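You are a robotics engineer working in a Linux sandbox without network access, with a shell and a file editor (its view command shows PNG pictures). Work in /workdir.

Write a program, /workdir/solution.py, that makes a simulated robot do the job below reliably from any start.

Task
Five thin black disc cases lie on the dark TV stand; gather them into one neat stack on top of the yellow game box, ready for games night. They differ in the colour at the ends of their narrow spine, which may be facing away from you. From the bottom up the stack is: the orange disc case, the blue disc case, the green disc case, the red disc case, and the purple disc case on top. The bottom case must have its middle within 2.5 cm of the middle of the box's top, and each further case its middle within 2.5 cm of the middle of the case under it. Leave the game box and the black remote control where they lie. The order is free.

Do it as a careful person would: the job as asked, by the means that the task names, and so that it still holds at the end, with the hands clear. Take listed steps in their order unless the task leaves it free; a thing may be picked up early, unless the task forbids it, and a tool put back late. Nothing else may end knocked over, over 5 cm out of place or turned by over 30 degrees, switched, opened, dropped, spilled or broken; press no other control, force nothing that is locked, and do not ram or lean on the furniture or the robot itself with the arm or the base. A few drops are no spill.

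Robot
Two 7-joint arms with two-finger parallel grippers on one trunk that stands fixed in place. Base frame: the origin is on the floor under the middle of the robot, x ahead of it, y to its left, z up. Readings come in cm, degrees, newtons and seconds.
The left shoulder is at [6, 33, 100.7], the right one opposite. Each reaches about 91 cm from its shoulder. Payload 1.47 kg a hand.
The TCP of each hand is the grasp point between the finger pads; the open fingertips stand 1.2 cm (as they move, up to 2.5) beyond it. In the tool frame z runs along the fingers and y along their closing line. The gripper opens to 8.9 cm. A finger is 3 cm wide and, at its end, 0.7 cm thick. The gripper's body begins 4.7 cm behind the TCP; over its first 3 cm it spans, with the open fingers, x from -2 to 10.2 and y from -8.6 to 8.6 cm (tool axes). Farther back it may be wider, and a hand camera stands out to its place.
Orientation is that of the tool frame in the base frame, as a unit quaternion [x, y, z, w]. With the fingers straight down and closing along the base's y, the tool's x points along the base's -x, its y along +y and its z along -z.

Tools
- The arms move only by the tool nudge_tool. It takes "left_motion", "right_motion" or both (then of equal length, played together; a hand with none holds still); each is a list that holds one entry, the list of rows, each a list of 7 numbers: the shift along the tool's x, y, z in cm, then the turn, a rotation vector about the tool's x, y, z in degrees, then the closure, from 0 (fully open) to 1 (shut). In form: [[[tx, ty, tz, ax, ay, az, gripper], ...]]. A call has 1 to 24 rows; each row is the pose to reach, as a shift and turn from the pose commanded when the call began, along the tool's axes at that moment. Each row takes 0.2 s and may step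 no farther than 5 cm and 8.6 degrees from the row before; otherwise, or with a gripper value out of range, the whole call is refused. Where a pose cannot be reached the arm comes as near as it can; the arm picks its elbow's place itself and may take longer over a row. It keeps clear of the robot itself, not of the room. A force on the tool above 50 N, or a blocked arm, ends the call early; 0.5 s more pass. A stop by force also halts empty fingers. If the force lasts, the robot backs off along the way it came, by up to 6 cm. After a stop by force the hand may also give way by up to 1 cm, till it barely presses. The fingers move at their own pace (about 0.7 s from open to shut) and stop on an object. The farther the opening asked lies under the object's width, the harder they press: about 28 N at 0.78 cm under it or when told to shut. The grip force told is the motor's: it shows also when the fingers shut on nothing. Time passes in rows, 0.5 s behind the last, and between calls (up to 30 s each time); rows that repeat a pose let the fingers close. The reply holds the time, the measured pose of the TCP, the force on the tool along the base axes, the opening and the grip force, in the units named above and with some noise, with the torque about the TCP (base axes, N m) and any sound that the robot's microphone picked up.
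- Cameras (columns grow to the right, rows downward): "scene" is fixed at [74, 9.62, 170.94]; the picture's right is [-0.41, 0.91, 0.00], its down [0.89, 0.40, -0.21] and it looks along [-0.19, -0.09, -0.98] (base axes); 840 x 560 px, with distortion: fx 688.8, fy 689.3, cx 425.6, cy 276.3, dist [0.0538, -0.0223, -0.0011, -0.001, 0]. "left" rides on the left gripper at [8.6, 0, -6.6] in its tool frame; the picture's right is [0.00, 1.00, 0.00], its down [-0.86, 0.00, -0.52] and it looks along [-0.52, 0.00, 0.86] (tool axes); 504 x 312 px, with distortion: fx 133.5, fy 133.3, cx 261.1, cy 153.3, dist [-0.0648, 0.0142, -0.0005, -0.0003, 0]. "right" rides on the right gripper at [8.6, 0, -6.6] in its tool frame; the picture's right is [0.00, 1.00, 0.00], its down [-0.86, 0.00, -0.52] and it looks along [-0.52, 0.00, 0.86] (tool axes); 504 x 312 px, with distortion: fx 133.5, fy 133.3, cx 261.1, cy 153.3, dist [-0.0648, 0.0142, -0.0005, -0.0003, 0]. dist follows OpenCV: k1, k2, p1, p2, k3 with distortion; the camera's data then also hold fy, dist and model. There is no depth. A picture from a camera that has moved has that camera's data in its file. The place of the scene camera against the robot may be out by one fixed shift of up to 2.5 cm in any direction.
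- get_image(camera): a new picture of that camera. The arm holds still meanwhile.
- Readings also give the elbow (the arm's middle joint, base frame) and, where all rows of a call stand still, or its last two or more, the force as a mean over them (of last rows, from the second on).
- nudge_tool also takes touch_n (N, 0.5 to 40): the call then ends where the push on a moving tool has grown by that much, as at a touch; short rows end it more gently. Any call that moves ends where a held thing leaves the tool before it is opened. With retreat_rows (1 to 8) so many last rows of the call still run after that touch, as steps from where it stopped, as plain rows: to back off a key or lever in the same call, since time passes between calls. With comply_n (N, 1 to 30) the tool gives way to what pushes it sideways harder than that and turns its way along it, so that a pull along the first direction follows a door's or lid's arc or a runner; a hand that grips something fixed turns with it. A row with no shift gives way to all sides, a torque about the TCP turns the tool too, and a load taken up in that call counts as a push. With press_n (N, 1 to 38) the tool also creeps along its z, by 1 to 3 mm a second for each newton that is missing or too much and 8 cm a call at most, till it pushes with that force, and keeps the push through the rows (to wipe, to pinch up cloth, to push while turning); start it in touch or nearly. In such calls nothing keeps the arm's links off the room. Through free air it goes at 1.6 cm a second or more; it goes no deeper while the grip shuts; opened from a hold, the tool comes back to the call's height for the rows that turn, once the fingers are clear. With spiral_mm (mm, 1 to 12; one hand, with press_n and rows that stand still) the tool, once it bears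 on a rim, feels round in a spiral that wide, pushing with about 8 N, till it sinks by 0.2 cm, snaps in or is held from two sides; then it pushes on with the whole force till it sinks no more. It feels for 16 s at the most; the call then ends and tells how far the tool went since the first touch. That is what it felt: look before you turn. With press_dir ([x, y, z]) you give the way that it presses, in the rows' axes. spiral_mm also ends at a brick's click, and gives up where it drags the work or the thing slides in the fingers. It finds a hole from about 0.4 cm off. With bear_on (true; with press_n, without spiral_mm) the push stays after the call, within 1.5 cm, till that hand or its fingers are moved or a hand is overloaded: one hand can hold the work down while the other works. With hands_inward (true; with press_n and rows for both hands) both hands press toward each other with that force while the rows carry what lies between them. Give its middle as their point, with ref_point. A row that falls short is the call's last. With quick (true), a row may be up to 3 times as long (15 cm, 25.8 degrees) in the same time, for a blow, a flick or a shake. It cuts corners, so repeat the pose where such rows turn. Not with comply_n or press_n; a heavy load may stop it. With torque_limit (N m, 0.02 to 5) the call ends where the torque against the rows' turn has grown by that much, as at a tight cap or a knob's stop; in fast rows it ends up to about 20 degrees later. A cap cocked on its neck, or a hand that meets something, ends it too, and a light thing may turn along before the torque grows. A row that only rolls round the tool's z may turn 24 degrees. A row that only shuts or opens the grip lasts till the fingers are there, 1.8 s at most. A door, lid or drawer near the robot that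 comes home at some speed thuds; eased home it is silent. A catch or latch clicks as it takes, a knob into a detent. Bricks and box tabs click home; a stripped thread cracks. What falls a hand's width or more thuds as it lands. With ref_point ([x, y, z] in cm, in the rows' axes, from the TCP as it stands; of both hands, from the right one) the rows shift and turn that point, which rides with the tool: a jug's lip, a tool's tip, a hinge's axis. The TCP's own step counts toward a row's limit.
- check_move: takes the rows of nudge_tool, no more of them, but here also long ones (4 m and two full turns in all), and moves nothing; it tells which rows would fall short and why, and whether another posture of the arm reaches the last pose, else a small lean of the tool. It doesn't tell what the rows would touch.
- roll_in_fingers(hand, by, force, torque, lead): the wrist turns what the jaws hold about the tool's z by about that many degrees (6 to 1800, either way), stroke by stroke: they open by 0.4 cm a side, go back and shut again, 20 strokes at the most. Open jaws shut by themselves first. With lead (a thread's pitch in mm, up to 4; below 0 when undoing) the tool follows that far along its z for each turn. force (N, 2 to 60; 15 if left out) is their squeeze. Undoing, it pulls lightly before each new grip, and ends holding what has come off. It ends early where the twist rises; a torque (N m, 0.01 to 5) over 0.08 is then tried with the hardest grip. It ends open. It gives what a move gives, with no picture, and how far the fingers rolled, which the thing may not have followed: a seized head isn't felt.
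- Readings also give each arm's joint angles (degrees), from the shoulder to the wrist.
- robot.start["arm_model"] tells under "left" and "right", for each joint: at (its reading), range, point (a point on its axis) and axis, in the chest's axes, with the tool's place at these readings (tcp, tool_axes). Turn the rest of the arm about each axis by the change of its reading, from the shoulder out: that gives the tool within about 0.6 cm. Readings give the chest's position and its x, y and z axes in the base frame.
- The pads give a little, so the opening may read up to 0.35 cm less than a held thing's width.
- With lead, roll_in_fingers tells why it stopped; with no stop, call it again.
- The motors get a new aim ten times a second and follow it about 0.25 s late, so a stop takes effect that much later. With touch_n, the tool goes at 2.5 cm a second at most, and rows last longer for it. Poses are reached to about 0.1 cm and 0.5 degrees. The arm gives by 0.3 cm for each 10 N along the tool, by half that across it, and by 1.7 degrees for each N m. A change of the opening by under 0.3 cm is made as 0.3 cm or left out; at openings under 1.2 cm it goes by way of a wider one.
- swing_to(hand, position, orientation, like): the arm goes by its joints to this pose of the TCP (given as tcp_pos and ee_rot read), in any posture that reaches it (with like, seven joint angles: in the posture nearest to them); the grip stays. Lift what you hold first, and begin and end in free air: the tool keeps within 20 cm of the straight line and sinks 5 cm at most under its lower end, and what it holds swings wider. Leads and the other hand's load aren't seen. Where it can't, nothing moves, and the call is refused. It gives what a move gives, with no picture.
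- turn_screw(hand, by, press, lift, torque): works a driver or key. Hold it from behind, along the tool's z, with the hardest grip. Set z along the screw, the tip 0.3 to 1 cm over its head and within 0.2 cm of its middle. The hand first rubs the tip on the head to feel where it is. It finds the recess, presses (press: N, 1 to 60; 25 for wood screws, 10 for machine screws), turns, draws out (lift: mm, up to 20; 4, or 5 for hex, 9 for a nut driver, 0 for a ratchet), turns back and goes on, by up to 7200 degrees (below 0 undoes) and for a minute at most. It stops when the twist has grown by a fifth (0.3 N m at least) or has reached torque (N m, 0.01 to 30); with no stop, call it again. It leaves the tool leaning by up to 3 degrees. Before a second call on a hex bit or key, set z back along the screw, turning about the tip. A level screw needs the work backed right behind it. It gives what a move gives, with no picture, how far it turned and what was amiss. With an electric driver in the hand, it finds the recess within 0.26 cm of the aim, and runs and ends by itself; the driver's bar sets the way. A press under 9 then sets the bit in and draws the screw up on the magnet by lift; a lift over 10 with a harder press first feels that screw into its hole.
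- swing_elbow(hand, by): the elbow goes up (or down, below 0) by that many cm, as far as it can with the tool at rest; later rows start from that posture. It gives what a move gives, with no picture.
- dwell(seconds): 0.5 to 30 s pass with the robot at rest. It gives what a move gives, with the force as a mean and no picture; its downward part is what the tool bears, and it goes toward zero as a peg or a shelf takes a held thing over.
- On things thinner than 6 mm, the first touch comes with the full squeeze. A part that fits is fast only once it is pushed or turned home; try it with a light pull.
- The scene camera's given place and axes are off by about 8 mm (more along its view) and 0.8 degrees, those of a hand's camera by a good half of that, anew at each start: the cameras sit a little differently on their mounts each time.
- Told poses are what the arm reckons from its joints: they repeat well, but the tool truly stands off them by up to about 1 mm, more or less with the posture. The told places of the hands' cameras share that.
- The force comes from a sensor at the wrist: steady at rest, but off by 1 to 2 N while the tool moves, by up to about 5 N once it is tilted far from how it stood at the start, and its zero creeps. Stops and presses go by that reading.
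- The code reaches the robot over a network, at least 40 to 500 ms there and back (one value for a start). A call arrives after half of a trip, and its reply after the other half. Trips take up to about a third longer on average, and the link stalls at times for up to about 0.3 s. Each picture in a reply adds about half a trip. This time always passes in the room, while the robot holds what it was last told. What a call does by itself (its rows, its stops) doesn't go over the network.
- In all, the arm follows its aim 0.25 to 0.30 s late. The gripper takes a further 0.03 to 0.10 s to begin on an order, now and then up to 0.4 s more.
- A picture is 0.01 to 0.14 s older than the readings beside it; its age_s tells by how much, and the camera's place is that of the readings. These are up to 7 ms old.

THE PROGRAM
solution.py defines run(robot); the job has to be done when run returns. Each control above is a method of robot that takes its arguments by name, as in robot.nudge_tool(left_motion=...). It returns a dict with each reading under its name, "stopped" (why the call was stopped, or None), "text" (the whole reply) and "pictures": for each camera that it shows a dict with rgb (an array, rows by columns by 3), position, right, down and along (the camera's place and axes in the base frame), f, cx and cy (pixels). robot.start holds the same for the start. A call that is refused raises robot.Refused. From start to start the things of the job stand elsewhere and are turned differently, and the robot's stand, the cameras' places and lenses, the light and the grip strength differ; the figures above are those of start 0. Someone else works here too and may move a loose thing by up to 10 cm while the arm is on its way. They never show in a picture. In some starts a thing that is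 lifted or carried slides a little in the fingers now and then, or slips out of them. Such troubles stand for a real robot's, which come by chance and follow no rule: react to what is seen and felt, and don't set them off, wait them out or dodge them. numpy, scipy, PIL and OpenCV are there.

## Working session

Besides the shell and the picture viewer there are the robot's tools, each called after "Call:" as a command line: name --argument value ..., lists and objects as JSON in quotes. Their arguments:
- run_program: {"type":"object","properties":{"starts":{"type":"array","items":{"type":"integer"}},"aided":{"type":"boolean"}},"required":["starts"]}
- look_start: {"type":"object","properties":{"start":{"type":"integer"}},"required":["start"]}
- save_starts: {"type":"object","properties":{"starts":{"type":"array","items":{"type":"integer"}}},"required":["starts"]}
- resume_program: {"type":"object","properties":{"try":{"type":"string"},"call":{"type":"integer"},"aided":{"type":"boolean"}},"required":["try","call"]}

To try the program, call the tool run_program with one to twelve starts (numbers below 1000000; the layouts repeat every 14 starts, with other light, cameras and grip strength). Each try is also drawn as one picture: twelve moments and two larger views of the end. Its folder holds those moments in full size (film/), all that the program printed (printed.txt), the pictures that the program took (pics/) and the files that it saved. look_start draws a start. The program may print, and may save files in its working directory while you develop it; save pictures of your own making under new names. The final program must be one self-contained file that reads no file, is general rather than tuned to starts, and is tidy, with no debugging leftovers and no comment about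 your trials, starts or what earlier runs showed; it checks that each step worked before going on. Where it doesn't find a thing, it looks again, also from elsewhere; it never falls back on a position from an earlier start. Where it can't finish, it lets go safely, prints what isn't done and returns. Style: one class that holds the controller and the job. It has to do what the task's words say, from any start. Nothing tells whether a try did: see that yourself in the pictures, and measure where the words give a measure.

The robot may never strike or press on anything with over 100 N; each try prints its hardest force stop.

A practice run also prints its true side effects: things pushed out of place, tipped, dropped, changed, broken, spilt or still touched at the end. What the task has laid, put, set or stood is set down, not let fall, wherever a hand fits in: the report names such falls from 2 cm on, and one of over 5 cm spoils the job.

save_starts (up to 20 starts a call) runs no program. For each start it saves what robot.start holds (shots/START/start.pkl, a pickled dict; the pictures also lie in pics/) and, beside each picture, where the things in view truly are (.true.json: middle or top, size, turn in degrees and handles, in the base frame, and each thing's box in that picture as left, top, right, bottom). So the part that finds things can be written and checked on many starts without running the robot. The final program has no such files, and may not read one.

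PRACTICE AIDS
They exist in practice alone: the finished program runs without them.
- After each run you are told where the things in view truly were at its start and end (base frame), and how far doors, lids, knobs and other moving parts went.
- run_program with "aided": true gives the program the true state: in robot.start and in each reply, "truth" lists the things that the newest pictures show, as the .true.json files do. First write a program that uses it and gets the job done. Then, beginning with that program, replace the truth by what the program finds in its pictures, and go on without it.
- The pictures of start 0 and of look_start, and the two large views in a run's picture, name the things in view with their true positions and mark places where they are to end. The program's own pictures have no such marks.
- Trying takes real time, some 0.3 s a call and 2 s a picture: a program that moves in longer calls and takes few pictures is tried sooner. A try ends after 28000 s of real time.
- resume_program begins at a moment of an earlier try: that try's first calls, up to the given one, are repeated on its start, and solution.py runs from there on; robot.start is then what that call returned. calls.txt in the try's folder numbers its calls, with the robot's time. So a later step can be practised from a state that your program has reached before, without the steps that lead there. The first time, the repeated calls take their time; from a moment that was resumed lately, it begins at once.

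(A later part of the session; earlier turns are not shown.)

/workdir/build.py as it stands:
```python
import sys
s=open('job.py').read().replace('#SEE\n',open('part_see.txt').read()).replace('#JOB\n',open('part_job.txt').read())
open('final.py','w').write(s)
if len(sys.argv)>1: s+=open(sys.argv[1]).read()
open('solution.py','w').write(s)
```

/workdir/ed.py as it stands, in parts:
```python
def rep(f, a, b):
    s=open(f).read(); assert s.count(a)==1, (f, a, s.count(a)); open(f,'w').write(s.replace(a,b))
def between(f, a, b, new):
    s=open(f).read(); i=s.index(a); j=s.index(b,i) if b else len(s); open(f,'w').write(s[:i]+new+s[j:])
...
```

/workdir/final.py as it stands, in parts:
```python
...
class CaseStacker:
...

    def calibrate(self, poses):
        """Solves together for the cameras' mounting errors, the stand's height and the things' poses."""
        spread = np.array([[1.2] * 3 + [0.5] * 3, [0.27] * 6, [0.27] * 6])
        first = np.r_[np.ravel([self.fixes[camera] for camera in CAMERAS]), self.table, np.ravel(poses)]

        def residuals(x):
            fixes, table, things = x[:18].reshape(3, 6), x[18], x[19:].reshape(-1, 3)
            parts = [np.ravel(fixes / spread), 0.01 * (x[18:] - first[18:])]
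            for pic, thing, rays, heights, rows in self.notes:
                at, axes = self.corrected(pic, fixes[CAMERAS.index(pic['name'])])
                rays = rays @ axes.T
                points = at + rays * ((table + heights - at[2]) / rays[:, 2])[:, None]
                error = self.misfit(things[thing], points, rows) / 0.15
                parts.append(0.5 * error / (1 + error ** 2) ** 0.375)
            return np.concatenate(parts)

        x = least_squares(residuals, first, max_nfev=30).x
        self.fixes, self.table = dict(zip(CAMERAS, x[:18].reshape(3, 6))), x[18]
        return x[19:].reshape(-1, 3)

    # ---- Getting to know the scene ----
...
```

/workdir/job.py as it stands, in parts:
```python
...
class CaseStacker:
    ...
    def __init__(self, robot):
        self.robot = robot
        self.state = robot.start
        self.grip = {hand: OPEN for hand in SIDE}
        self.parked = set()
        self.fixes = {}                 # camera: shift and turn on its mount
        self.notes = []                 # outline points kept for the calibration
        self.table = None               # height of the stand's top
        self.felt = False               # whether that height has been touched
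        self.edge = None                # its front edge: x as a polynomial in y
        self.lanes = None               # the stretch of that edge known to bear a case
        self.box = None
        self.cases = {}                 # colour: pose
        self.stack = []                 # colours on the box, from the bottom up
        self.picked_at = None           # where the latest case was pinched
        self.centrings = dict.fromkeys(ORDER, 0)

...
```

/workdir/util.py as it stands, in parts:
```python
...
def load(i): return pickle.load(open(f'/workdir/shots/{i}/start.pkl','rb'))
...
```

View /workdir/runs/021_start110/film.png

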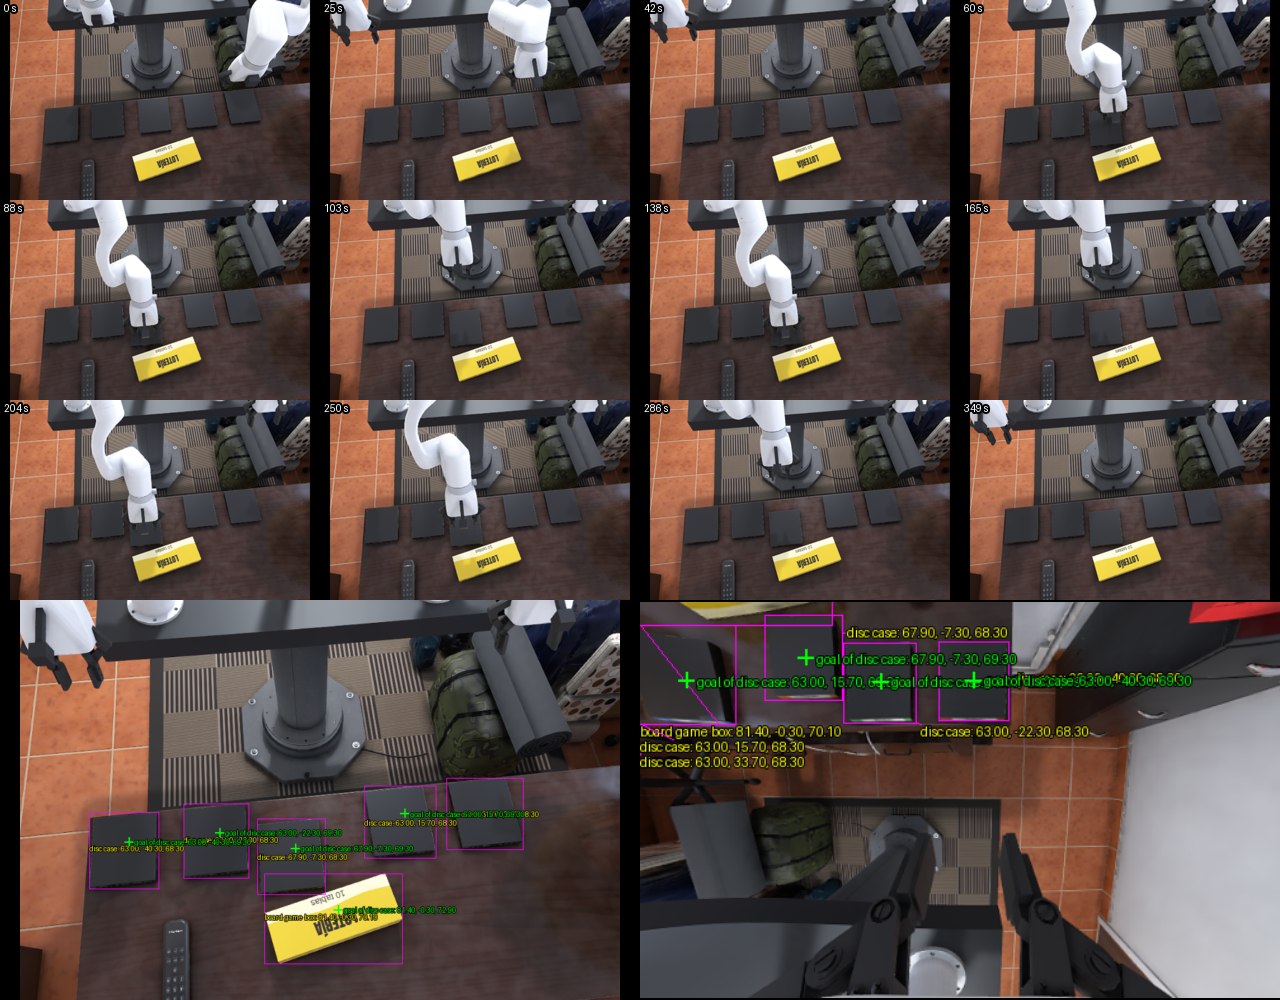

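```bash
cd /workdir && ls runs/021_start110 runs/021_start110/pics | head -80; cut -c1-220 runs/021_start110/calls.txt | sed -n 1,70p
```

```text
runs/021_start110:
calls.txt
film
film.png
pics
printed.txt
solution.py

runs/021_start110/pics:
000_left.json
000_left.png
000_right.json
000_right.png
000_scene.json
000_scene.png
003_scene.json
003_scene.png
006_left.json
006_left.png
008_right.json
008_right.png
015_left.json
015_left.png
022_right.json
022_right.png
027_scene.json
027_scene.png
034_right.json
034_right.png
041_right.json
041_right.png
046_right.json
046_right.png
052_right.json
052_right.png
059_right.json
059_right.png
066_scene.json
066_scene.png
072_right.json
072_right.png
078_right.json
078_right.png
084_right.json
084_right.png
090_right.json
090_right.png
096_right.json
096_right.png
103_scene.json
103_scene.png
108_right.json
108_right.png
115_right.json
115_right.png
121_right.json
121_right.png
127_right.json
127_right.png
132_right.json
132_right.png
139_scene.json
139_scene.png
144_right.json
144_right.png
150_right.json
150_right.png
156_right.json
156_right.png
162_right.json
162_right.png
167_right.json
167_right.png
174_scene.json
174_scene.png
179_right.json
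179_right.png
185_right.json
185_right.png
190_right.json
1 2.0 s nudge_tool
2 3.3 s nudge_tool
3 3.4 s get_image
4 13.1 s nudge_tool
5 13.3 s get_image
6 15.3 s nudge_tool
7 15.4 s get_image
8 19.8 s swing_to
9 23.5 s swing_to
10 23.7 s check_move
11 25.2 s nudge_tool
12 25.4 s get_image
13 27.2 s nudge_tool
14 30.5 s swing_to
15 33.6 s swing_to
16 33.8 s check_move
17 35.3 s nudge_tool
18 35.5 s get_image
19 37.4 s nudge_tool
20 42.3 s swing_to
21 42.5 s get_image
22 48.6 s swing_to
23 48.8 s check_move
24 51.5 s nudge_tool
25 55.2 s nudge_tool
26 55.4 s get_image
27 60.2 s nudge_tool
28 62.0 s nudge_tool
29 62.9 s nudge_tool
30 66.5 s nudge_tool
31 66.6 s get_image
32 68.1 s nudge_tool
33 69.2 s nudge_tool
34 72.9 s nudge_tool
35 73.1 s get_image
36 77.2 s nudge_tool
37 78.6 s nudge_tool
38 79.5 s nudge_tool
39 83.1 s nudge_tool
40 83.2 s get_image
41 87.5 s nudge_tool
42 89.0 s nudge_tool
43 89.9 s nudge_tool
44 93.5 s nudge_tool
45 93.6 s get_image
46 97.8 s nudge_tool
47 99.2 s nudge_tool
48 100.3 s nudge_tool
49 101.2 s nudge_tool
50 103.1 s nudge_tool
51 103.3 s get_image
52 106.1 s swing_to
53 106.3 s check_move
54 109.2 s nudge_tool
55 112.8 s nudge_tool
56 113.0 s get_image
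57 117.8 s nudge_tool
58 119.3 s nudge_tool
59 120.2 s nudge_tool
60 123.8 s nudge_tool
61 124.0 s get_image
62 128.1 s nudge_tool
63 129.6 s nudge_tool
64 130.5 s nudge_tool
65 134.0 s nudge_tool
66 134.2 s get_image
67 138.5 s nudge_tool
68 140.0 s nudge_tool
69 140.9 s nudge_tool
70 144.4 s nudge_tool
```

```bash
cd /workdir && cp solution.py clean_v1.py && cat dev.txt && python3 build.py dev.txt && cat util.py | head -60
```

```text
# dev logging only
import time, contextlib, traceback
np.set_printoptions(precision=2, suppress=True, linewidth=200)
class Dev(CaseStacker):
    calls = 0; T0 = time.time(); npic = 0
    def move(s, hand, position, axes=None, grip=None, step=4.0, touch=None, exact=True):
        s.calls += 1
        if s.calls > 400 or time.time() - s.T0 > 3600: raise KeyboardInterrupt
        try: return super().move(hand, position, axes, grip, step, touch, exact)
        finally:
            st = s.state
            print('  %.0f' % st['time_s'], hand[0], s.tcp(hand), 'e%.2f' % np.linalg.norm(s.tcp(hand) - position), st[hand + '_force'], 'gap', st[hand + '_finger_gap'], (st['stopped'] or '')[:110].split('by as much')[0], [l for l in st['text'].split('\n') if 'sound' in l or 'heard' in l or 'microph' in l] or '')
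    def swing(s, hand, way, family):
        super().swing(hand, way, family); print('  swing', hand, s.tcp(hand), s.state[hand + '_joint angles'])
    def in_reach(s, hand, way):
        rows = [np.r_[(*s.offset(hand, *pose), s.grip[hand])].tolist() for pose in way]
        t = s.robot.check_move(**{hand + '_motion': [rows]})['text']
        if 'fall short' in t: print('Chk', hand, s.tcp(hand), s.state[hand + '_joint angles'], t[:150])
        return 'fall short' not in t
    def shoot(s, camera):
        get = s.robot.get_image
        class R:
            def get_image(_, camera):
                r = get(camera=camera); s.truth = r.get('truth'); return r
        keep, s.robot = s.robot, R()
        try: return super().shoot(camera)
        finally: s.robot = keep
    def err(s, p):
        T = [t['centre'] for t in (s.truth or []) if t['name'] == 'disc case']
        if not T: return ''
        T = np.array(T); d = np.linalg.norm(T[:, :2] - p[:2], axis=1); t = T[np.argmin(d - 0.01 * T[:, 2])]
        return 'true %s err %s' % (t, p[:2] - t[:2])
    def find_cases(s, pic, top, *a, **k):
        s.sc = []
        r = super().find_cases(pic, top, *a, **k)
        print('    find', pic['name'], ' '.join(s.sc)); return r
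    def scan(s, *a):
        r = super().scan(*a); s.q = [x[1] for x in r if x[1] > 0.4]; return r
    def fit(s, pic, pose, size, *a):
        r = super().fit(pic, pose, size, *a)
        if size is CASE and not s.q: print('    share', r[1])
        elif size is CASE: s.sc.append('%.2f+%.2f%s' % (s.q.pop(0), r[1], np.round(r[0], 1)))
        else: print('    box', r)
        return r
    def track(s, pic, colour, *a, **k):
        r = super().track(pic, colour, *a, **k); print('    TRACK', colour, r, s.cases[colour], s.err(s.cases[colour])); return r
    def name_cases(s, cases, pics):
        print('table', s.table, 'edge', s.edge, 'box', s.box, s.fixes)
        print(cases); print(sum(np.array([s.spine_votes(p, c, s.table + 1.4) for c in cases]) for p in pics))
        super().name_cases(cases, pics)
    def check_colour(s, pic, colour):
        print('    votes', s.spine_votes(pic, s.cases[colour], s.top_of(colour))); super().check_colour(pic, colour)
def run(robot):
    with open('log.txt', 'w') as f, contextlib.redirect_stdout(f):
        try: Dev(robot).run()
        except BaseException: print('CRASH', traceback.format_exc())
    print('\n'.join(l for l in open('log.txt').read().split('\n') if l[:3] in ('Set', 'Don', 'Not', 'CRA', 'Fee', 'Chk', 'Hoo')))
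import pickle, json, cv2, numpy as np
from scipy.spatial.transform import Rotation as Rot
def load(i): return pickle.load(open(f'/workdir/shots/{i}/start.pkl','rb'))
def truth(i): return json.load(open(f'/workdir/shots/{i}/pics/000_scene.true.json'))['things']
def loadpic(path):
    p=json.load(open(path.replace('.png','.json')))
    for k in ('position','right','down','along','dist'): p[k]=np.array(p[k],float)
    p['rgb']=cv2.imread(path)[:,:,::-1].copy()
    return p
def proj(p,P):
    P=np.asarray(P,float)-p['position']
    x=P@p['right'];y=P@p['down'];z=P@p['along']
    x=x/z;y=y/z;r2=x*x+y*y;k1,k2,p1,p2,k3=p['dist']
    g=1+k1*r2+k2*r2*r2+k3*r2**3
    return np.stack([p['cx']+p['f']*(x*g+2*p1*x*y+p2*(r2+2*x*x)),p['cy']+p['fy']*(y*g+p1*(r2+2*y*y)+2*p2*x*y)],-1)
def ray(p,uv):
    K=np.array([[p['f'],0,p['cx']],[0,p['fy'],p['cy']],[0,0,1]])
    n=cv2.undistortPointsIter(np.array(uv,float).reshape(-1,1,2),K,np.array(p['dist']),None,None,(3,50,1e-9)).reshape(-1,2)
    return n[:,:1]*p['right']+n[:,1:]*p['down']+p['along']
def back(p,uv,z):
    d=ray(p,uv); return p['position']+d*((z-p['position'][2])/d[:,2:])
def ortho(p,z,x0=40,x1=105,y0=-60,y1=60,s=0.125):
    X,Y=np.meshgrid(np.arange(x1,x0,-s),np.arange(y1,y0,-s),indexing='ij')
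    uv=proj(p,np.stack([X,Y,np.full_like(X,z)],-1)).astype('float32')
    return cv2.remap(p['rgb'],uv[...,0],uv[...,1],cv2.INTER_LINEAR)
def fk(m,q):
    R=np.eye(3);t=np.zeros(3);pts=[];axs=[]
    for a,p,ax,qi in zip(m['at'],m['point'],m['axis'],q):
        p=np.array(p);ax=np.array(ax)
        pts.append(R@p+t);axs.append(R@ax)
        r=Rot.from_rotvec(ax/np.linalg.norm(ax)*np.radians(qi-a)).as_matrix()
        t=t+R@(p-r@p);R=R@r
    o=np.array([0,0,100.7])
    return R@m['tcp']+t+o,R@np.array(m['tool_axes']).T,np.array(pts)+o,np.array(axs)
```

Call:
run_program --starts '[110,112]' --aided true

```text
start 110: the program ran to its end; ended at 347 s after 176 calls; force stops 0; side effects: none; picture: runs/022_start110/film.png
truly, at the start (base frame, cm): disc case middle [63.0, -3.3, 68.3], turned 90.0 degrees; board game box middle [81.4, -0.3, 70.1], turned -78.0 degrees; disc case middle [63.0, 15.7, 68.3], turned 90.0 degrees; disc case middle [63.0, -22.3, 68.3], turned 90.0 degrees; disc case middle [63.0, -40.3, 68.3], turned -90.0 degrees; disc case middle [63.0, 33.7, 68.3], turned 90.0 degrees
truly, at the end (base frame, cm): disc case middle [63.0, -3.2, 68.3], turned 0.0 degrees; board game box middle [81.4, -0.3, 70.1], turned -78.0 degrees; disc case middle [63.0, 15.7, 68.3], turned 90.0 degrees; disc case middle [63.0, -22.3, 68.3], turned 90.0 degrees; disc case middle [63.0, -40.3, 68.3], turned -90.0 degrees; disc case middle [63.0, 33.7, 68.3], turned 90.0 degrees
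Setback: the fingertips found no hold on the orange case.
Setback: the fingertips found no hold on the orange case.
Setback: the fingertips found no hold on the orange case.
Setback: the fingertips found no hold on the orange case.
Setback: the fingertips found no hold on the orange case.
Not done: not stacked are orange, blue, green, red, purple.

start 112: the program ran to its end; ended at 525 s after 273 calls; force stops 0; side effects: none; picture: runs/022_start112/film.png
truly, at the start (base frame, cm): disc case middle [63.0, 1.7, 68.3], turned 90.0 degrees; board game box middle [84.0, 3.5, 70.1], turned 117.0 degrees; disc case middle [63.0, 20.7, 68.3], turned 90.0 degrees; disc case middle [63.0, -17.3, 68.3], turned 90.0 degrees; disc case middle [63.0, -35.3, 68.3], turned -90.0 degrees; disc case middle [63.0, 38.7, 68.3], turned 90.0 degrees; remote control middle [87.0, -25.0, 68.5], turned -90.0 degrees
truly, at the end (base frame, cm): disc case middle [83.9, 3.1, 73.3], turned 22.0 degrees; board game box middle [84.0, 3.5, 70.1], turned 117.0 degrees; disc case middle [83.9, 3.2, 74.7], turned 20.0 degrees; disc case middle [83.8, 3.0, 76.1], turned 14.0 degrees; disc case middle [83.9, 3.2, 77.5], turned 7.0 degrees; disc case middle [83.8, 3.2, 78.9], turned 5.0 degrees
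truly, parts that move: router front aerial turns from 0 (shut) to 75 (open) degrees: 0 at the start, 0 to 0 on the way, 0 at the end; power strip switch slides from 0 (shut) to 12 (open) mm: 12 at the start, 12 to 12 on the way, 12 at the end; backup battery power button slides from 0 (shut) to 3 (open) mm: -0 at the start, -0 to -0 on the way, -0 at the end; backup battery test button slides from 0 (shut) to 3 (open) mm: -0 at the start, -0 to -0 on the way, -0 at the end
Setback: the cameras do not agree.
Done: all five cases are stacked on the box.
```

```bash
cd /workdir && grep -v "^    box" runs/022_start110/log.txt | cut -c1-260 | sed -n 1,75p; grep "^    box" runs/022_start110/log.txt | head -30 | cut -c1-100
```

```text
  2 l [39.96 21.98 88.62] e0.05 [0.1, 0.1, 0.1] gap 8.88  
  3 r [ 40.08 -22.07  88.86] e0.12 [-0.1, 0.2, -0.1] gap 8.88  
    find scene 1.09+0.92[ 63.6 -41.4  -0.2] 1.08+1.00[63.4 -4.5  0.2] 1.05+0.94[63.4 32.1  0.3] 1.03+0.97[63.4 14.4  0.3] 0.99+1.00[ 63.6 -23.3   0.1] 0.60+0.39[42.2 47.9  6.3] 0.41+0.39[63.4 39.   0.1]
  12 l [47.42 16.71 87.11] e0.04 [-0.3, 0.1, 0.1] gap 8.88  
  14 r [ 47.41 -21.19  87.15] e0.09 [-0.1, -0.1, 0.0] gap 8.88  
  swing right [ 38.93 -40.02  91.65] [65.6, -40.7, -55.4, 145.7, 124.3, -45.9, -133.8]
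  swing left [44.94 12.61 88.67] [0.3, 13.6, 46.1, 121.9, 134.1, -38.7, -101.6]
  24 l [60.51 15.61 89.12] e0.15 [-0.3, 0.3, 0.0] gap 8.88  
  25 l [44.95 12.65 88.57] e0.11 [-0.1, 0.0, -0.2] gap 8.88  
    find left 0.98+0.50[63.3 -4.5 -0.1] 0.94+0.50[63.3 15.5 -0.3] 0.91+0.50[63.3 34.4  0.2] 0.44+0.17[82.8 33.4 44.8]
  swing left [38.98 39.95 91.64] [65.3, -40.2, -55.1, 145.8, 124.4, -45.6, -134.0]
  swing right [ 44.96 -16.2   88.65] [-6.9, 9.2, 47.2, 125.7, 138.6, -35.0, -109.2]
  33 r [ 60.51 -20.27  89.14] e0.09 [-0.1, 0.4, 0.1] gap 8.88  
  36 r [ 44.97 -16.16  88.63] e0.07 [0.0, -0.2, -0.3] gap 8.88  
    find right 0.99+0.50[ 62.7 -40.4  -0.5] 0.89+0.50[62.9 -2.3 -0.2] 0.85+0.50[ 61.9 -21.5   0.1] 0.43+0.33[ 67.5   4.  -78.8]
    share 1.0
    share 0.4722222222222222
    share 0.9444444444444444
    share 0.8888888888888888
    share 0.9722222222222222
    share 0.7777777777777778
    share 0.9444444444444444
    share 0.8055555555555556
    share 0.4166666666666667
    share 1.0
table 68.41837317283802 edge [-0.   54.95] box [ 81.15  -0.3  102.07] {'scene': array([ 0.15, -0.86, -1.27,  0.26,  0.58,  0.09]), 'left': array([ 0.21,  0.1 , -0.05, -0.1 ,  0.03, -0.03]), 'right': array([ 0.27, -0.26,  0.07,  0.22,  0.03, -0.2 ])}
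[[ 62.9   -3.23  -0.08]
 [ 62.83 -39.93  -0.43]
 [ 62.84  15.62   0.04]
 [ 62.88  33.47   0.06]
 [ 62.91 -22.08  -0.16]]
[[3.06 0.   0.   0.1  0.  ]
 [0.03 0.   0.   1.24 0.  ]
 [0.   2.89 0.   0.   0.  ]
 [0.   0.   0.   0.   1.27]
 [0.   0.   2.12 0.   0.  ]]
  swing right [ 38.97 -39.95  93.45] [68.7, -45.0, -54.8, 143.9, 123.2, -52.0, -132.9]
    find scene 1.10+0.97[ 62.9 -40.   -0.1] 1.09+0.97[62.9 33.4  0.1] 1.08+1.00[62.8 -3.2 -0.1] 1.07+1.00[62.9 15.6  0. ] 1.00+1.00[ 63.  -22.   -0.2] 0.56+0.42[41.9 48.5  6.1] 0.41+0.42[62.9 40.4  0.3]
  swing right [45.02 -2.54 90.43] [65.2, -0.3, -23.4, 134.6, -33.1, 30.9, 68.2]
  48 r [64.35 -3.26 83.46] e0.07 [-0.4, 0.2, 0.0] gap 6.19  
  52 r [64.32 -3.26 76.32] e0.04 [-0.2, 0.1, 0.0] gap 6.19  
    find right 0.73+0.78[62.9 -3.2  0.7] 0.41+0.36[69.6 -2.9  5.4]
    TRACK orange True [62.86 -3.22  0.73] true [63.  -3.3 68.3] err [-0.14  0.08]
  56 r [64.28 -3.2  71.51] e0.04 [-0.5, 0.0, -0.4] gap 6.19  
  58 r [64.33 -3.24 83.43] e0.03 [-0.3, 0.0, -0.6] gap 6.19  
  59 r [64.34 -3.24 83.39] e0.04 [-0.3, 0.0, -0.6] gap 6.19  
  62 r [64.35 -3.26 76.28] e0.06 [-0.5, -0.2, -0.6] gap 6.19  
    find right 0.75+0.75[62.9 -3.2  0.8] 0.42+0.42[68.   2.7 11.8]
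    TRACK orange True [62.87 -3.21  0.75] true [63.  -3.3 68.3] err [-0.13  0.09]
  66 r [64.4  -3.17 71.62] e0.12 [-0.5, -0.2, -0.1] gap 6.19  
  68 r [64.32 -3.21 83.43] e0.04 [-0.4, -0.2, -0.4] gap 6.19  
  69 r [64.31 -3.21 83.39] e0.07 [-0.7, -0.2, -0.7] gap 6.19  
  72 r [64.51 -3.19 76.35] e0.15 [-0.1, -0.2, -0.4] gap 6.19  
    find right 0.74+0.75[62.9 -3.2  0.7] 0.43+0.44[69.2 -2.9 12.5]
    TRACK orange True [62.87 -3.23  0.73] true [63.  -3.3 68.3] err [-0.13  0.07]
  77 r [64.31 -3.23 71.49] e0.07 [-0.3, -0.3, -0.3] gap 6.19  
  78 r [64.3  -3.2  83.42] e0.07 [-0.6, 0.0, -0.1] gap 6.19  
  79 r [64.48 -3.21 83.44] e0.11 [-0.3, -0.1, -0.2] gap 6.19  
  83 r [64.34 -3.24 76.25] e0.08 [-0.2, -0.4, -0.1] gap 6.19  
    find right 0.75+0.75[62.9 -3.2  0.6] 0.41+0.47[68.   2.7 11.8]
    TRACK orange True [62.85 -3.23  0.58] true [63.  -3.3 68.3] err [-0.15  0.07]
  87 r [64.34 -3.26 71.58] e0.08 [-0.4, -0.1, -0.2] gap 6.19  
  89 r [64.39 -3.22 83.25] e0.17 [-0.2, 0.0, 0.0] gap 6.19  
  90 r [64.4  -3.18 83.47] e0.08 [-0.4, 0.0, -0.5] gap 6.19  
  94 r [64.33 -3.24 76.39] e0.08 [-0.6, 0.0, -0.3] gap 6.19  
    find right 0.75+0.75[62.8 -3.2  0.2] 0.42+0.44[69.2 -3.  12. ]
    TRACK orange True [62.84 -3.17  0.17] true [63.  -3.3 68.3] err [-0.16  0.13]
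  99 r [64.35 -3.23 71.51] e0.01 [-0.5, -0.3, -0.4] gap 6.19  
  100 r [64.28 -3.18 83.49] e0.11 [0.0, -0.3, -0.3] gap 6.19  
Setback: the fingertips found no hold on the orange case.
  102 r [64.29 -3.18 83.46] e0.03 [-0.2, -0.2, -0.4] gap 4.48  
  102 r [64.29 -3.18 83.46] e0.00 [-0.4, -0.3, -0.3] gap 4.48  
  104 r [52.93 -3.12 87.42] e0.07 [0.1, -0.2, 0.0] gap 4.48  
    find scene 1.10+1.00[ 62.9 -40.   -0.3] 1.08+0.97[62.9 33.4 -0. ] 1.07+0.97[62.9 15.6 -0. ] 1.07+1.00[62.8 -3.2 -0.1] 1.00+1.00[ 63.  -22.   -0.2] 0.55+0.47[42.1 48.5  5.9] 0.42+0.44[62.9 40.6  0.5]
  swing right [45.02 -2.6  90.43] [65.7, -0.3, -23.8, 134.7, -33.9, 30.9, 68.9]
    box (array([ 80.58,  -3.24, 102.27]), np.float64(0.5))
    box (array([ 80.69,  -3.09, 102.24]), np.float64(0.5))
    box (array([ 80.8 ,  -2.91, 102.18]), np.float64(0.5555555555555556))
    box (array([ 80.94,  -2.75, 102.18]), np.float64(0.5277777777777778))
    box (array([ 80.24,   1.04, 102.22]), np.float64(0.5))
    box (array([ 80.47,   0.71, 102.27]), np.float64(0.5))
    box (array([ 80.69,   0.37, 102.24]), np.float64(0.5))
    box (array([ 80.89,   0.02, 102.28]), np.float64(0.5))
    box (array([ 81.46,  -1.93, 102.24]), np.float64(0.5))
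    box (array([ 81.33,  -1.82, 103.68]), np.float64(0.4444444444444444))
    box (array([ 81.41,  -1.67, 102.28]), np.float64(0.5))
    box (array([ 81.7 ,  -1.39, 102.24]), np.float64(1.0))
    box (array([ 82.  ,  -1.58, 102.15]), np.float64(0.75))
    box (array([ 82.33,  -1.98, 102.19]), np.float64(0.75))
    box (array([ 82.8 ,  -2.26, 102.21]), np.float64(0.4722222222222222))
    box (array([ 82.92,  -2.62, 100.31]), np.float64(0.4444444444444444))
    box (array([ 83.69,  -2.83, 102.25]), np.float64(0.4722222222222222))
    box (array([ 83.48,  -0.22, 102.25]), np.float64(0.4722222222222222))
    box (array([ 82.56,  -0.3 , 102.33]), np.float64(0.4722222222222222))
    box (array([ 82.66,  -0.13, 102.41]), np.float64(0.5))
    box (array([ 82.77,   0.03, 102.38]), np.float64(0.4166666666666667))
    box (array([ 82.88,   0.2 , 102.43]), np.float64(0.4444444444444444))
    box (array([ 83.02,   0.37, 102.1 ]), np.float64(0.4166666666666667))
    box (array([ 82.  ,  -1.58, 102.15]), np.float64(0.75))
    box (array([ 81.18,  -0.29, 101.99]), np.float64(1.0))
    box (array([ 81.18,  -0.3 , 102.04]), np.float64(1.0))
    box (array([ 81.18,  -0.29, 101.97]), np.float64(1.0))
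    box (array([ 81.18,  -0.3 , 102.  ]), np.float64(1.0))
    box (array([ 81.18,  -0.29, 101.98]), np.float64(1.0))
    box (array([ 81.18,  -0.3 , 102.03]), np.float64(1.0))
```

```bash
cd /workdir && grep -v "^    box" runs/022_start112/log.txt | cut -c1-300 | sed -n 1,110p | grep -v "^  [0-9]"; grep "^    box" runs/022_start112/log.txt | head -50 | cut -c1-100
```

```text
    find scene 1.01+1.00[63.6  1.4 -0.9] 1.00+1.00[63.9 20.4 -1. ] 0.99+1.00[64.1 38.3 -0.8] 0.98+1.00[ 63.1 -35.3  -1. ] 0.94+1.00[ 63.3 -17.5  -0.9]
  swing right [ 39.02 -40.02  89.94] [-70.2, -17.9, 38.0, 145.0, -135.8, -35.0, 115.0]
  swing left [44.97 14.95 87.  ] [-15.8, 15.7, 61.4, 128.2, 124.3, -37.5, -93.9]
    find left 0.83+0.50[63.3  2.  -0.1] 0.83+0.67[60.8 41.6 90. ] 0.82+0.72[64.2 22.  89.8] 0.46+0.14[84.8 41.1 45. ]
  swing left [38.99 40.02 89.96] [63.1, -36.0, -55.9, 147.0, 125.7, -40.3, -135.1]
  swing right [ 45.01 -13.77  87.04] [-71.5, 37.0, 102.7, 145.6, -77.9, 48.0, 85.9]
    find right 0.91+0.47[ 63.1 -36.2   0.7] 0.85+0.50[62.7  2.4  1.3] 0.75+0.47[ 62.9 -16.9   1. ]
    share 0.5277777777777778
    share 0.5
    share 0.3888888888888889
    share 0.1388888888888889
    share 0.4722222222222222
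Setback: the cameras do not agree.
    find scene 1.00+1.00[63.6  1.4 -0.9] 1.00+1.00[63.9 20.4 -1. ] 0.98+0.89[ 63.1 -35.3  -1.1] 0.96+1.00[64.1 38.3 -0.8] 0.94+1.00[ 63.3 -17.5  -1. ]
  swing right [ 39.08 -40.02  90.01] [-68.9, -17.5, 37.0, 144.8, -136.4, -34.7, 115.6]
  swing left [45.01 14.99 86.98] [-16.0, 16.2, 61.5, 127.7, 124.6, -38.0, -94.7]
    find left 0.82+0.69[60.8 41.6 89.6] 0.82+0.69[60.8 22.  88.8] 0.80+0.50[63.4  2.   0.7] 0.46+0.17[84.7 40.8 45.7]
  swing left [38.98 40.   89.96] [62.5, -35.9, -55.5, 147.3, 125.5, -39.8, -135.1]
  swing right [ 45.   -13.73  87.04] [-71.5, 37.3, 102.6, 145.6, -78.1, 47.9, 85.9]
    find right 0.92+0.50[ 63.1 -37.   -0.1] 0.87+0.50[62.7  2.4  0.7] 0.77+0.47[ 62.8 -16.9   0.9]
    share 0.8611111111111112
    share 0.6388888888888888
    share 0.4444444444444444
    share 0.8333333333333334
    share 0.3611111111111111
    share 0.9444444444444444
    share 0.7222222222222222
    share 0.3611111111111111
    share 0.9444444444444444
    share 1.0
table 67.02149422145425 edge [-0.01 54.83] box [ 83.75   3.83 117.39] {'scene': array([ 0.98,  0.28, -1.69,  0.39, -0.05, -0.7 ]), 'left': array([ 0.43,  0.18,  0.1 , -0.04,  0.13,  0.01]), 'right': array([-0.37, -0.22, -0.03,  0.03, -0.33,  0.39])}
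[[ 62.85   2.1    0.2 ]
 [ 62.88  21.    -0.21]
 [ 62.95  38.83  -0.21]
 [ 62.82 -16.86   0.18]
 [ 62.82 -34.78  -0.07]]
[[0. 0. 0. 0. 0.]
 [0. 0. 0. 0. 0.]
 [0. 0. 0. 0. 0.]
 [0. 0. 0. 0. 0.]
 [0. 0. 0. 0. 0.]]
  swing right [ 38.99 -40.02  92.02] [-72.4, -21.1, 39.0, 143.0, -136.1, -39.6, 115.9]
  swing left [44.97  1.59 89.  ] [132.5, 25.3, -89.3, 142.9, -25.4, 9.6, 73.9]
  swing left [45.   16.74 89.07] [92.1, -0.3, -43.3, 148.2, 94.8, -29.3, -54.7]
  swing left [45.01 30.97 89.06] [147.6, 24.4, -127.1, 158.7, 105.2, 4.0, -79.4]
  swing left [39.02 40.05 92.06] [66.3, -41.5, -55.2, 145.4, 123.7, -47.3, -133.4]
  swing right [ 45.07 -13.39  89.03] [-11.0, -14.3, 36.1, 152.7, -72.9, 9.0, 96.7]
  swing right [ 45.02 -27.84  89.02] [-31.1, -22.6, 58.1, 156.3, 110.8, -0.4, -79.8]
  swing right [ 39.02 -39.94  92.  ] [66.7, -41.4, -55.5, 145.2, 124.0, -47.3, -133.5]
  swing left [45.02  1.71 89.08] [52.7, 24.4, 15.1, 130.3, 84.4, -54.2, -32.7]
  swing left [45.04 31.15 89.02] [131.0, 44.4, -109.5, 163.5, 145.8, 23.5, -106.2]
  swing left [39.   39.98 92.02] [66.3, -41.6, -55.1, 145.4, 123.8, -47.3, -133.1]
    find scene 1.01+1.00[62.9 21.  -0.3] 1.01+1.00[ 62.7 -34.8  -0.2] 0.99+1.00[62.9  2.1 -0.2] 0.98+1.00[62.9 38.8 -0.1] 0.95+0.97[ 62.8 -16.8  -0.2]
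  swing left [44.98  1.61 88.98] [64.6, 2.7, -22.2, 133.9, -33.7, 29.0, 70.1]
    find left 0.76+0.47[62.3  1.9  1. ] 0.45+0.28[69.4  2.3 14.9]
    TRACK orange True [62.28  1.92  1.03] true [63.   1.7 68.3] err [-0.72  0.22]
    find left 1.02+1.00[58.2  2.2  0.1]
    TRACK orange True [58.19  2.23  0.11] true [58.5  1.7 68.3] err [-0.31  0.53]
  swing left [55.62 -0.88 85.6 ] [35.6, 32.0, 15.8, 125.8, -128.4, 76.3, -113.5]
    find scene 0.93+0.97[58.6  2.3 -0. ]
    TRACK orange True [58.56  2.29 -0.05] true [58.5  1.7 68.3] err [0.06 0.59]
    votes [0.82 0.   0.   0.02 0.  ]
    find scene 0.83+0.86[65.7  3.8  0.7]
    box (array([ 86.11,  -2.65, 116.76]), np.float64(0.5833333333333334))
    box (array([ 85.97,  -2.14, 116.69]), np.float64(0.5833333333333334))
    box (array([ 85.79,  -1.63, 116.67]), np.float64(0.5555555555555556))
    box (array([ 85.65,  -1.11, 116.66]), np.float64(0.5277777777777778))
    box (array([ 85.51,  -0.58, 116.68]), np.float64(0.5))
    box (array([ 85.37,  -0.04, 116.74]), np.float64(0.5))
    box (array([ 85.23,   0.47, 116.7 ]), np.float64(0.5))
    box (array([ 85.08,   1.  , 116.72]), np.float64(0.5))
    box (array([ 86.06,   0.54, 116.72]), np.float64(0.6944444444444444))
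    box (array([ 85.21,   1.38, 116.73]), np.float64(0.5))
    box (array([ 84.78,   2.5 , 116.75]), np.float64(1.0))
    box (array([ 84.42,   3.23, 116.71]), np.float64(1.0))
    box (array([ 83.88,   4.31, 116.66]), np.float64(0.75))
    box (array([ 83.53,   5.34, 116.66]), np.float64(0.5))
    box (array([ 83.2 ,   6.38, 116.53]), np.float64(0.5))
    box (array([ 82.07,   7.01, 116.84]), np.float64(0.5))
    box (array([ 81.52,   7.93, 116.71]), np.float64(0.4722222222222222))
    box (array([ 81.42,   9.04, 120.44]), np.float64(0.3333333333333333))
    box (array([ 80.4 ,   9.76, 116.84]), np.float64(0.4722222222222222))
    box (array([ 79.83,  10.68, 116.89]), np.float64(0.4444444444444444))
    box (array([ 79.26,  11.59, 116.94]), np.float64(0.4444444444444444))
    box (array([ 79.88,  13.01, 110.24]), np.float64(0.2222222222222222))
    box (array([ 78.15,  13.44, 116.76]), np.float64(0.4166666666666667))
    box (array([ 84.42,   3.23, 116.71]), np.float64(1.0))
    box (array([ 86.12,  -2.66, 116.79]), np.float64(0.5833333333333334))
    box (array([ 85.97,  -2.15, 116.73]), np.float64(0.5833333333333334))
    box (array([ 85.79,  -1.63, 116.73]), np.float64(0.5555555555555556))
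    box (array([ 85.65,  -1.11, 116.69]), np.float64(0.5277777777777778))
    box (array([ 85.52,  -0.58, 116.73]), np.float64(0.5))
    box (array([ 85.38,  -0.05, 116.73]), np.float64(0.5))
    box (array([ 85.24,   0.48, 116.74]), np.float64(0.5))
    box (array([ 85.08,   0.99, 116.74]), np.float64(0.5))
    box (array([ 84.93,   1.52, 116.72]), np.float64(0.5))
    box (array([ 85.21,   1.4 , 116.69]), np.float64(0.5))
    box (array([ 84.79,   2.51, 116.67]), np.float64(1.0))
    box (array([ 84.43,   3.22, 116.68]), np.float64(1.0))
    box (array([ 84.26,   3.56, 116.73]), np.float64(0.75))
    box (array([ 83.27,   5.21, 116.8 ]), np.float64(0.5))
    box (array([ 83.2 ,   6.38, 116.54]), np.float64(0.5))
    box (array([ 82.07,   7.01, 116.82]), np.float64(0.5))
    box (array([ 81.53,   7.94, 116.73]), np.float64(0.4722222222222222))
    box (array([ 81.39,   9.03, 120.47]), np.float64(0.3333333333333333))
    box (array([ 80.4 ,   9.76, 116.83]), np.float64(0.4722222222222222))
    box (array([ 79.82,  10.68, 116.93]), np.float64(0.4444444444444444))
    box (array([ 79.26,  11.6 , 116.89]), np.float64(0.4444444444444444))
    box (array([ 79.87,  13.05, 110.25]), np.float64(0.19444444444444445))
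    box (array([ 79.41,  14.07, 109.34]), np.float64(0.16666666666666666))
    box (array([ 84.43,   3.22, 116.68]), np.float64(1.0))
    box (array([ 83.76,   3.79, 117.38]), np.float64(1.0))
    box (array([ 83.76,   3.79, 117.42]), np.float64(1.0))
```

```bash
cd /workdir && cat ed.py && cat > e30.py <<'EOF'
from ed import *
rep(J, """        self.felt = False               # whether that height has been touched
""", "")
between(V, "    def calibrate(self, poses):", "        return x[19:].reshape(-1, 3)\n", "@@CAL@@")
EOF
grep -n "felt" job.py part_see.txt part_job.txt hook.txt turn.txt; grep -n "def survey" -B2 -A3 part_job.txt; tail -25 part_see.txt
```

```text
def rep(f, a, b):
    s=open(f).read(); assert s.count(a)==1, (f, a, s.count(a)); open(f,'w').write(s.replace(a,b))
def between(f, a, b, new):
    s=open(f).read(); i=s.index(a); j=s.index(b,i) if b else len(s); open(f,'w').write(s[:i]+new+s[j:])
J,P,V='job.py','part_job.txt','part_see.txt'
job.py:43:        self.felt = False               # whether that height has been touched
part_job.txt:219:            raise RuntimeError(f'the stack is felt to hold {count} cases')
part_job.txt:239:                if not self.felt and pitch > 50 and abs(higher) < 0.75:
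part_job.txt:240:                    self.table, self.felt = self.table + higher, True
29-        return pic
30-
31:    def survey(self, attempt):
32-        """Finds the stand, the box and the five cases, and brings the cameras into line with each other."""
33-        for hand, side in SIDE.items():
34-            self.move(hand, np.array([40, (22 + 15 * (attempt % 2)) * side, self.tcp(hand)[2]]), grip=OPEN, exact=False)
    def note(self, pic, thing, pose):
        """Keeps the outline of a thing on the stand (0 is the box) for the calibration."""
        size = CASE if thing else BOX
        rows = self.outline(pic, pose, size, self.table + size[2], 0.7)
        self.notes.append((pic, thing, (rows[:, :3] - pic['at']) @ pic['axes'], rows[:, 2] - self.table, rows))

    def calibrate(self, poses):
        """Solves together for the cameras' mounting errors, the stand's height and the things' poses."""
        spread = np.array([[1.2] * 3 + [0.5] * 3, [0.27] * 6, [0.27] * 6])
        first = np.r_[np.ravel([self.fixes[camera] for camera in CAMERAS]), self.table, np.ravel(poses)]

        def residuals(x):
            fixes, table, things = x[:18].reshape(3, 6), x[18], x[19:].reshape(-1, 3)
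            parts = [np.ravel(fixes / spread), 0.01 * (x[18:] - first[18:])]
            for pic, thing, rays, heights, rows in self.notes:
                at, axes = self.corrected(pic, fixes[CAMERAS.index(pic['name'])])
                rays = rays @ axes.T
                points = at + rays * ((table + heights - at[2]) / rays[:, 2])[:, None]
                error = self.misfit(things[thing], points, rows) / 0.15
                parts.append(0.5 * error / (1 + error ** 2) ** 0.375)
            return np.concatenate(parts)

        x = least_squares(residuals, first, max_nfev=30).x
        self.fixes, self.table = dict(zip(CAMERAS, x[:18].reshape(3, 6))), x[18]
        return x[19:].reshape(-1, 3)
```

```bash
cd /workdir && python3 - <<'EOF'
from util import *
import glob,os
for d in sorted(glob.glob('shots/*')):
    i=os.path.basename(d); s=load(i)
    print(i, s['left_tcp_pos'], s['left_ee_rot'], s['right_tcp_pos'], s['right_ee_rot'])
EOF
```

```text
0 [53.72, 24.57, 91.1] [0.0, 1.0, 0.0, 0.0] [52.34, -22.23, 89.48] [0.001, 1.0, 0.0, 0.0]
1 [51.69, 21.66, 90.71] [0.001, 1.0, 0.0, 0.001] [63.46, -19.74, 94.84] [0.001, 1.0, 0.0, 0.001]
10 [45.16, 28.44, 97.65] [0.001, 1.0, 0.0, 0.0] [51.97, -12.34, 89.2] [-0.001, 1.0, -0.001, 0.001]
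1000 [59.75, 23.12, 89.09] [0.001, 1.0, 0.0, 0.001] [53.65, -14.98, 93.53] [0.0, 1.0, 0.0, 0.0]
1001 [48.33, 22.71, 93.49] [0.001, 1.0, 0.001, 0.0] [56.42, -21.43, 88.49] [0.0, 1.0, 0.0, 0.0]
1002 [48.96, 28.75, 93.08] [-0.001, 1.0, -0.001, -0.001] [51.87, -20.63, 93.99] [0.0, 1.0, 0.0, 0.0]
1003 [48.16, 23.2, 96.12] [-0.001, 1.0, 0.0, 0.0] [49.98, -19.09, 91.19] [0.0, 1.0, 0.0, 0.0]
1004 [48.54, 22.29, 93.95] [0.0, 1.0, 0.0, 0.0] [52.36, -17.73, 91.29] [0.0, 1.0, 0.0, -0.001]
1005 [52.88, 25.2, 87.26] [0.0, 1.0, 0.0, 0.001] [49.17, -29.71, 97.26] [0.0, 1.0, 0.0, 0.0]
1006 [58.3, 16.38, 95.32] [0.0, 1.0, 0.0, 0.0] [35.66, -16.26, 88.21] [0.0, 1.0, 0.0, 0.0]
1007 [54.97, 23.91, 97.59] [0.0, 1.0, 0.0, 0.0] [51.89, -19.7, 96.47] [0.001, 1.0, 0.0, 0.0]
1008 [47.75, 23.9, 94.8] [0.0, 1.0, 0.0, 0.0] [53.78, -17.34, 97.43] [0.001, 1.0, 0.0, -0.001]
1009 [50.31, 17.98, 93.48] [0.0, 1.0, 0.0, 0.0] [62.78, -21.95, 87.12] [0.0, 1.0, -0.001, 0.0]
1010 [48.39, 22.62, 96.16] [0.0, 1.0, 0.0, 0.0] [49.12, -16.03, 97.61] [0.0, 1.0, 0.0, 0.001]
1011 [49.23, 20.77, 92.42] [0.0, 1.0, 0.0, 0.0] [35.23, -17.12, 87.18] [0.0, 1.0, -0.001, 0.0]
1012 [44.75, 25.3, 97.62] [-0.001, 1.0, 0.0, 0.0] [57.38, -28.1, 96.49] [0.0, 1.0, 0.0, 0.0]
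1013 [56.73, 19.16, 90.76] [0.0, 1.0, 0.0, 0.0] [47.88, -18.81, 95.24] [0.0, 1.0, 0.0, 0.0]
1014 [54.29, 25.25, 88.72] [-0.001, 1.0, 0.0, 0.0] [49.33, -13.79, 95.64] [0.0, 1.0, 0.0, 0.0]
1015 [48.62, 22.0, 93.09] [0.0, 1.0, 0.001, 0.0] [61.61, -14.49, 89.49] [0.0, 1.0, 0.0, 0.0]
1016 [61.1, 24.27, 90.35] [-0.001, 1.0, 0.0, 0.0] [61.35, -23.72, 97.47] [0.001, 1.0, 0.0, 0.0]
1017 [49.01, 21.22, 92.52] [0.0, 1.0, 0.0, 0.0] [53.97, -27.64, 95.83] [0.001, 1.0, 0.0, 0.001]
1018 [44.63, 29.32, 97.59] [0.0, 1.0, 0.0, 0.0] [62.27, -19.41, 89.93] [0.0, 1.0, 0.001, 0.0]
1019 [61.34, 16.76, 96.79] [0.0, 1.0, 0.0, 0.0] [56.3, -33.95, 90.97] [0.0, 1.0, 0.0, 0.0]
1020 [55.87, 24.43, 89.33] [0.0, 1.0, 0.0, 0.0] [55.43, -32.25, 88.62] [0.0, 1.0, 0.0, -0.001]
1021 [46.47, 26.3, 96.29] [0.0, 1.0, 0.0, 0.0] [57.0, -21.08, 89.5] [0.0, 1.0, 0.0, 0.001]
1022 [50.58, 23.76, 92.35] [-0.002, 1.0, -0.001, -0.001] [50.31, -14.98, 91.24] [0.0, 1.0, 0.0, 0.0]
1023 [55.29, 21.31, 91.54] [0.0, 1.0, 0.0, 0.0] [51.47, -14.26, 94.04] [0.0, 1.0, 0.0, 0.0]
1024 [59.8, 23.02, 90.92] [0.0, 1.0, 0.0, 0.0] [35.23, -17.1, 90.43] [0.0, 1.0, 0.0, 0.0]
1025 [57.05, 15.47, 89.35] [-0.001, 1.0, 0.0, -0.001] [51.35, -28.24, 95.0] [0.0, 1.0, 0.0, 0.0]
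1026 [48.26, 22.9, 96.9] [0.0, 1.0, 0.0, 0.0] [35.23, -17.08, 90.37] [-0.003, 1.0, 0.002, 0.001]
1027 [48.42, 15.62, 97.58] [0.0, 1.0, 0.0, 0.0] [34.02, -19.41, 88.26] [0.002, 1.0, 0.0, 0.0]
1028 [58.32, 26.59, 88.18] [0.001, 1.0, 0.0, 0.0] [55.0, -25.01, 88.21] [0.0, 1.0, 0.0, 0.0]
1029 [52.16, 35.41, 93.47] [-0.001, 1.0, 0.0, 0.0] [52.08, -11.91, 91.22] [0.001, 1.0, 0.0, 0.0]
1030 [62.49, 22.54, 95.88] [0.0, 1.0, 0.0, 0.0] [36.71, -13.68, 88.39] [0.001, 1.0, 0.0, 0.0]
1031 [50.61, 16.93, 90.59] [0.0, 1.0, 0.0, 0.0] [33.71, -19.91, 90.11] [0.0, 1.0, 0.0, 0.0]
1032 [48.39, 22.49, 93.83] [0.0, 1.0, 0.0, 0.0] [46.81, -16.39, 95.2] [0.002, 1.0, 0.0, 0.0]
1033 [58.58, 25.97, 87.24] [0.001, 1.0, -0.001, 0.002] [53.94, -30.63, 89.27] [0.0, 1.0, -0.001, 0.0]
1034 [60.27, 21.88, 87.8] [-0.001, 1.0, 0.0, 0.0] [48.04, -17.48, 95.02] [0.001, 1.0, 0.0, 0.0]
1035 [51.75, 17.83, 94.97] [0.001, 1.0, 0.0, -0.001] [58.79, -27.62, 89.86] [0.0, 1.0, 0.0, 0.0]
1036 [61.89, 22.88, 90.49] [0.001, 1.0, -0.001, 0.001] [36.85, -13.26, 89.25] [0.001, 1.0, 0.0, 0.0]
1037 [47.1, 25.05, 97.55] [0.001, 1.0, 0.001, -0.001] [50.13, -21.36, 90.55] [-0.001, 1.0, 0.001, -0.001]
1038 [59.97, 22.64, 90.24] [0.0, 1.0, 0.0, 0.0] [59.16, -19.41, 87.19] [0.0, 1.0, 0.0, 0.0]
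1039 [48.92, 21.46, 97.4] [0.001, 1.0, 0.001, 0.001] [35.53, -16.42, 94.3] [-0.001, 1.0, 0.0, 0.0]
11 [59.51, 23.44, 90.05] [0.001, 1.0, 0.0, 0.0] [51.31, -22.17, 95.39] [0.0, 1.0, 0.0, 0.0]
12 [62.79, 18.23, 97.21] [0.0, 1.0, 0.0, 0.0] [34.55, -18.4, 88.93] [0.0, 1.0, 0.0, -0.001]
13 [46.45, 26.36, 96.0] [0.0, 1.0, 0.0, 0.0] [50.56, -22.23, 94.61] [0.0, 1.0, 0.0, 0.001]
2 [49.03, 27.79, 94.54] [0.0, 1.0, 0.0, 0.0] [58.2, -23.82, 95.46] [0.001, 1.0, 0.0, 0.0]
3 [63.76, 17.55, 91.03] [0.0, 1.0, 0.0, 0.0] [49.4, -18.75, 94.53] [0.0, 1.0, 0.0, 0.0]
4 [47.91, 23.62, 97.0] [0.0, 1.0, 0.0, 0.0] [35.75, -16.04, 88.59] [0.001, 1.0, 0.001, 0.001]
5 [55.44, 16.0, 96.4] [0.0, 1.0, 0.0, 0.0] [60.11, -26.91, 89.49] [0.002, 1.0, 0.001, -0.001]
6 [46.86, 17.89, 96.46] [0.0, 1.0, 0.0, 0.0] [51.65, -20.78, 97.36] [0.001, 1.0, 0.0, 0.001]
7 [45.0, 28.76, 97.63] [0.001, 1.0, 0.0, 0.001] [53.71, -17.52, 90.97] [-0.001, 1.0, 0.001, 0.0]
8 [59.12, 24.77, 91.07] [0.0, 1.0, 0.0, 0.0] [37.59, -10.77, 88.32] [-0.001, 1.0, -0.001, 0.0]
9 [59.42, 23.87, 89.69] [0.001, 1.0, 0.0, 0.0] [60.55, -27.11, 93.65] [0.0, 1.0, 0.0, 0.0]
```

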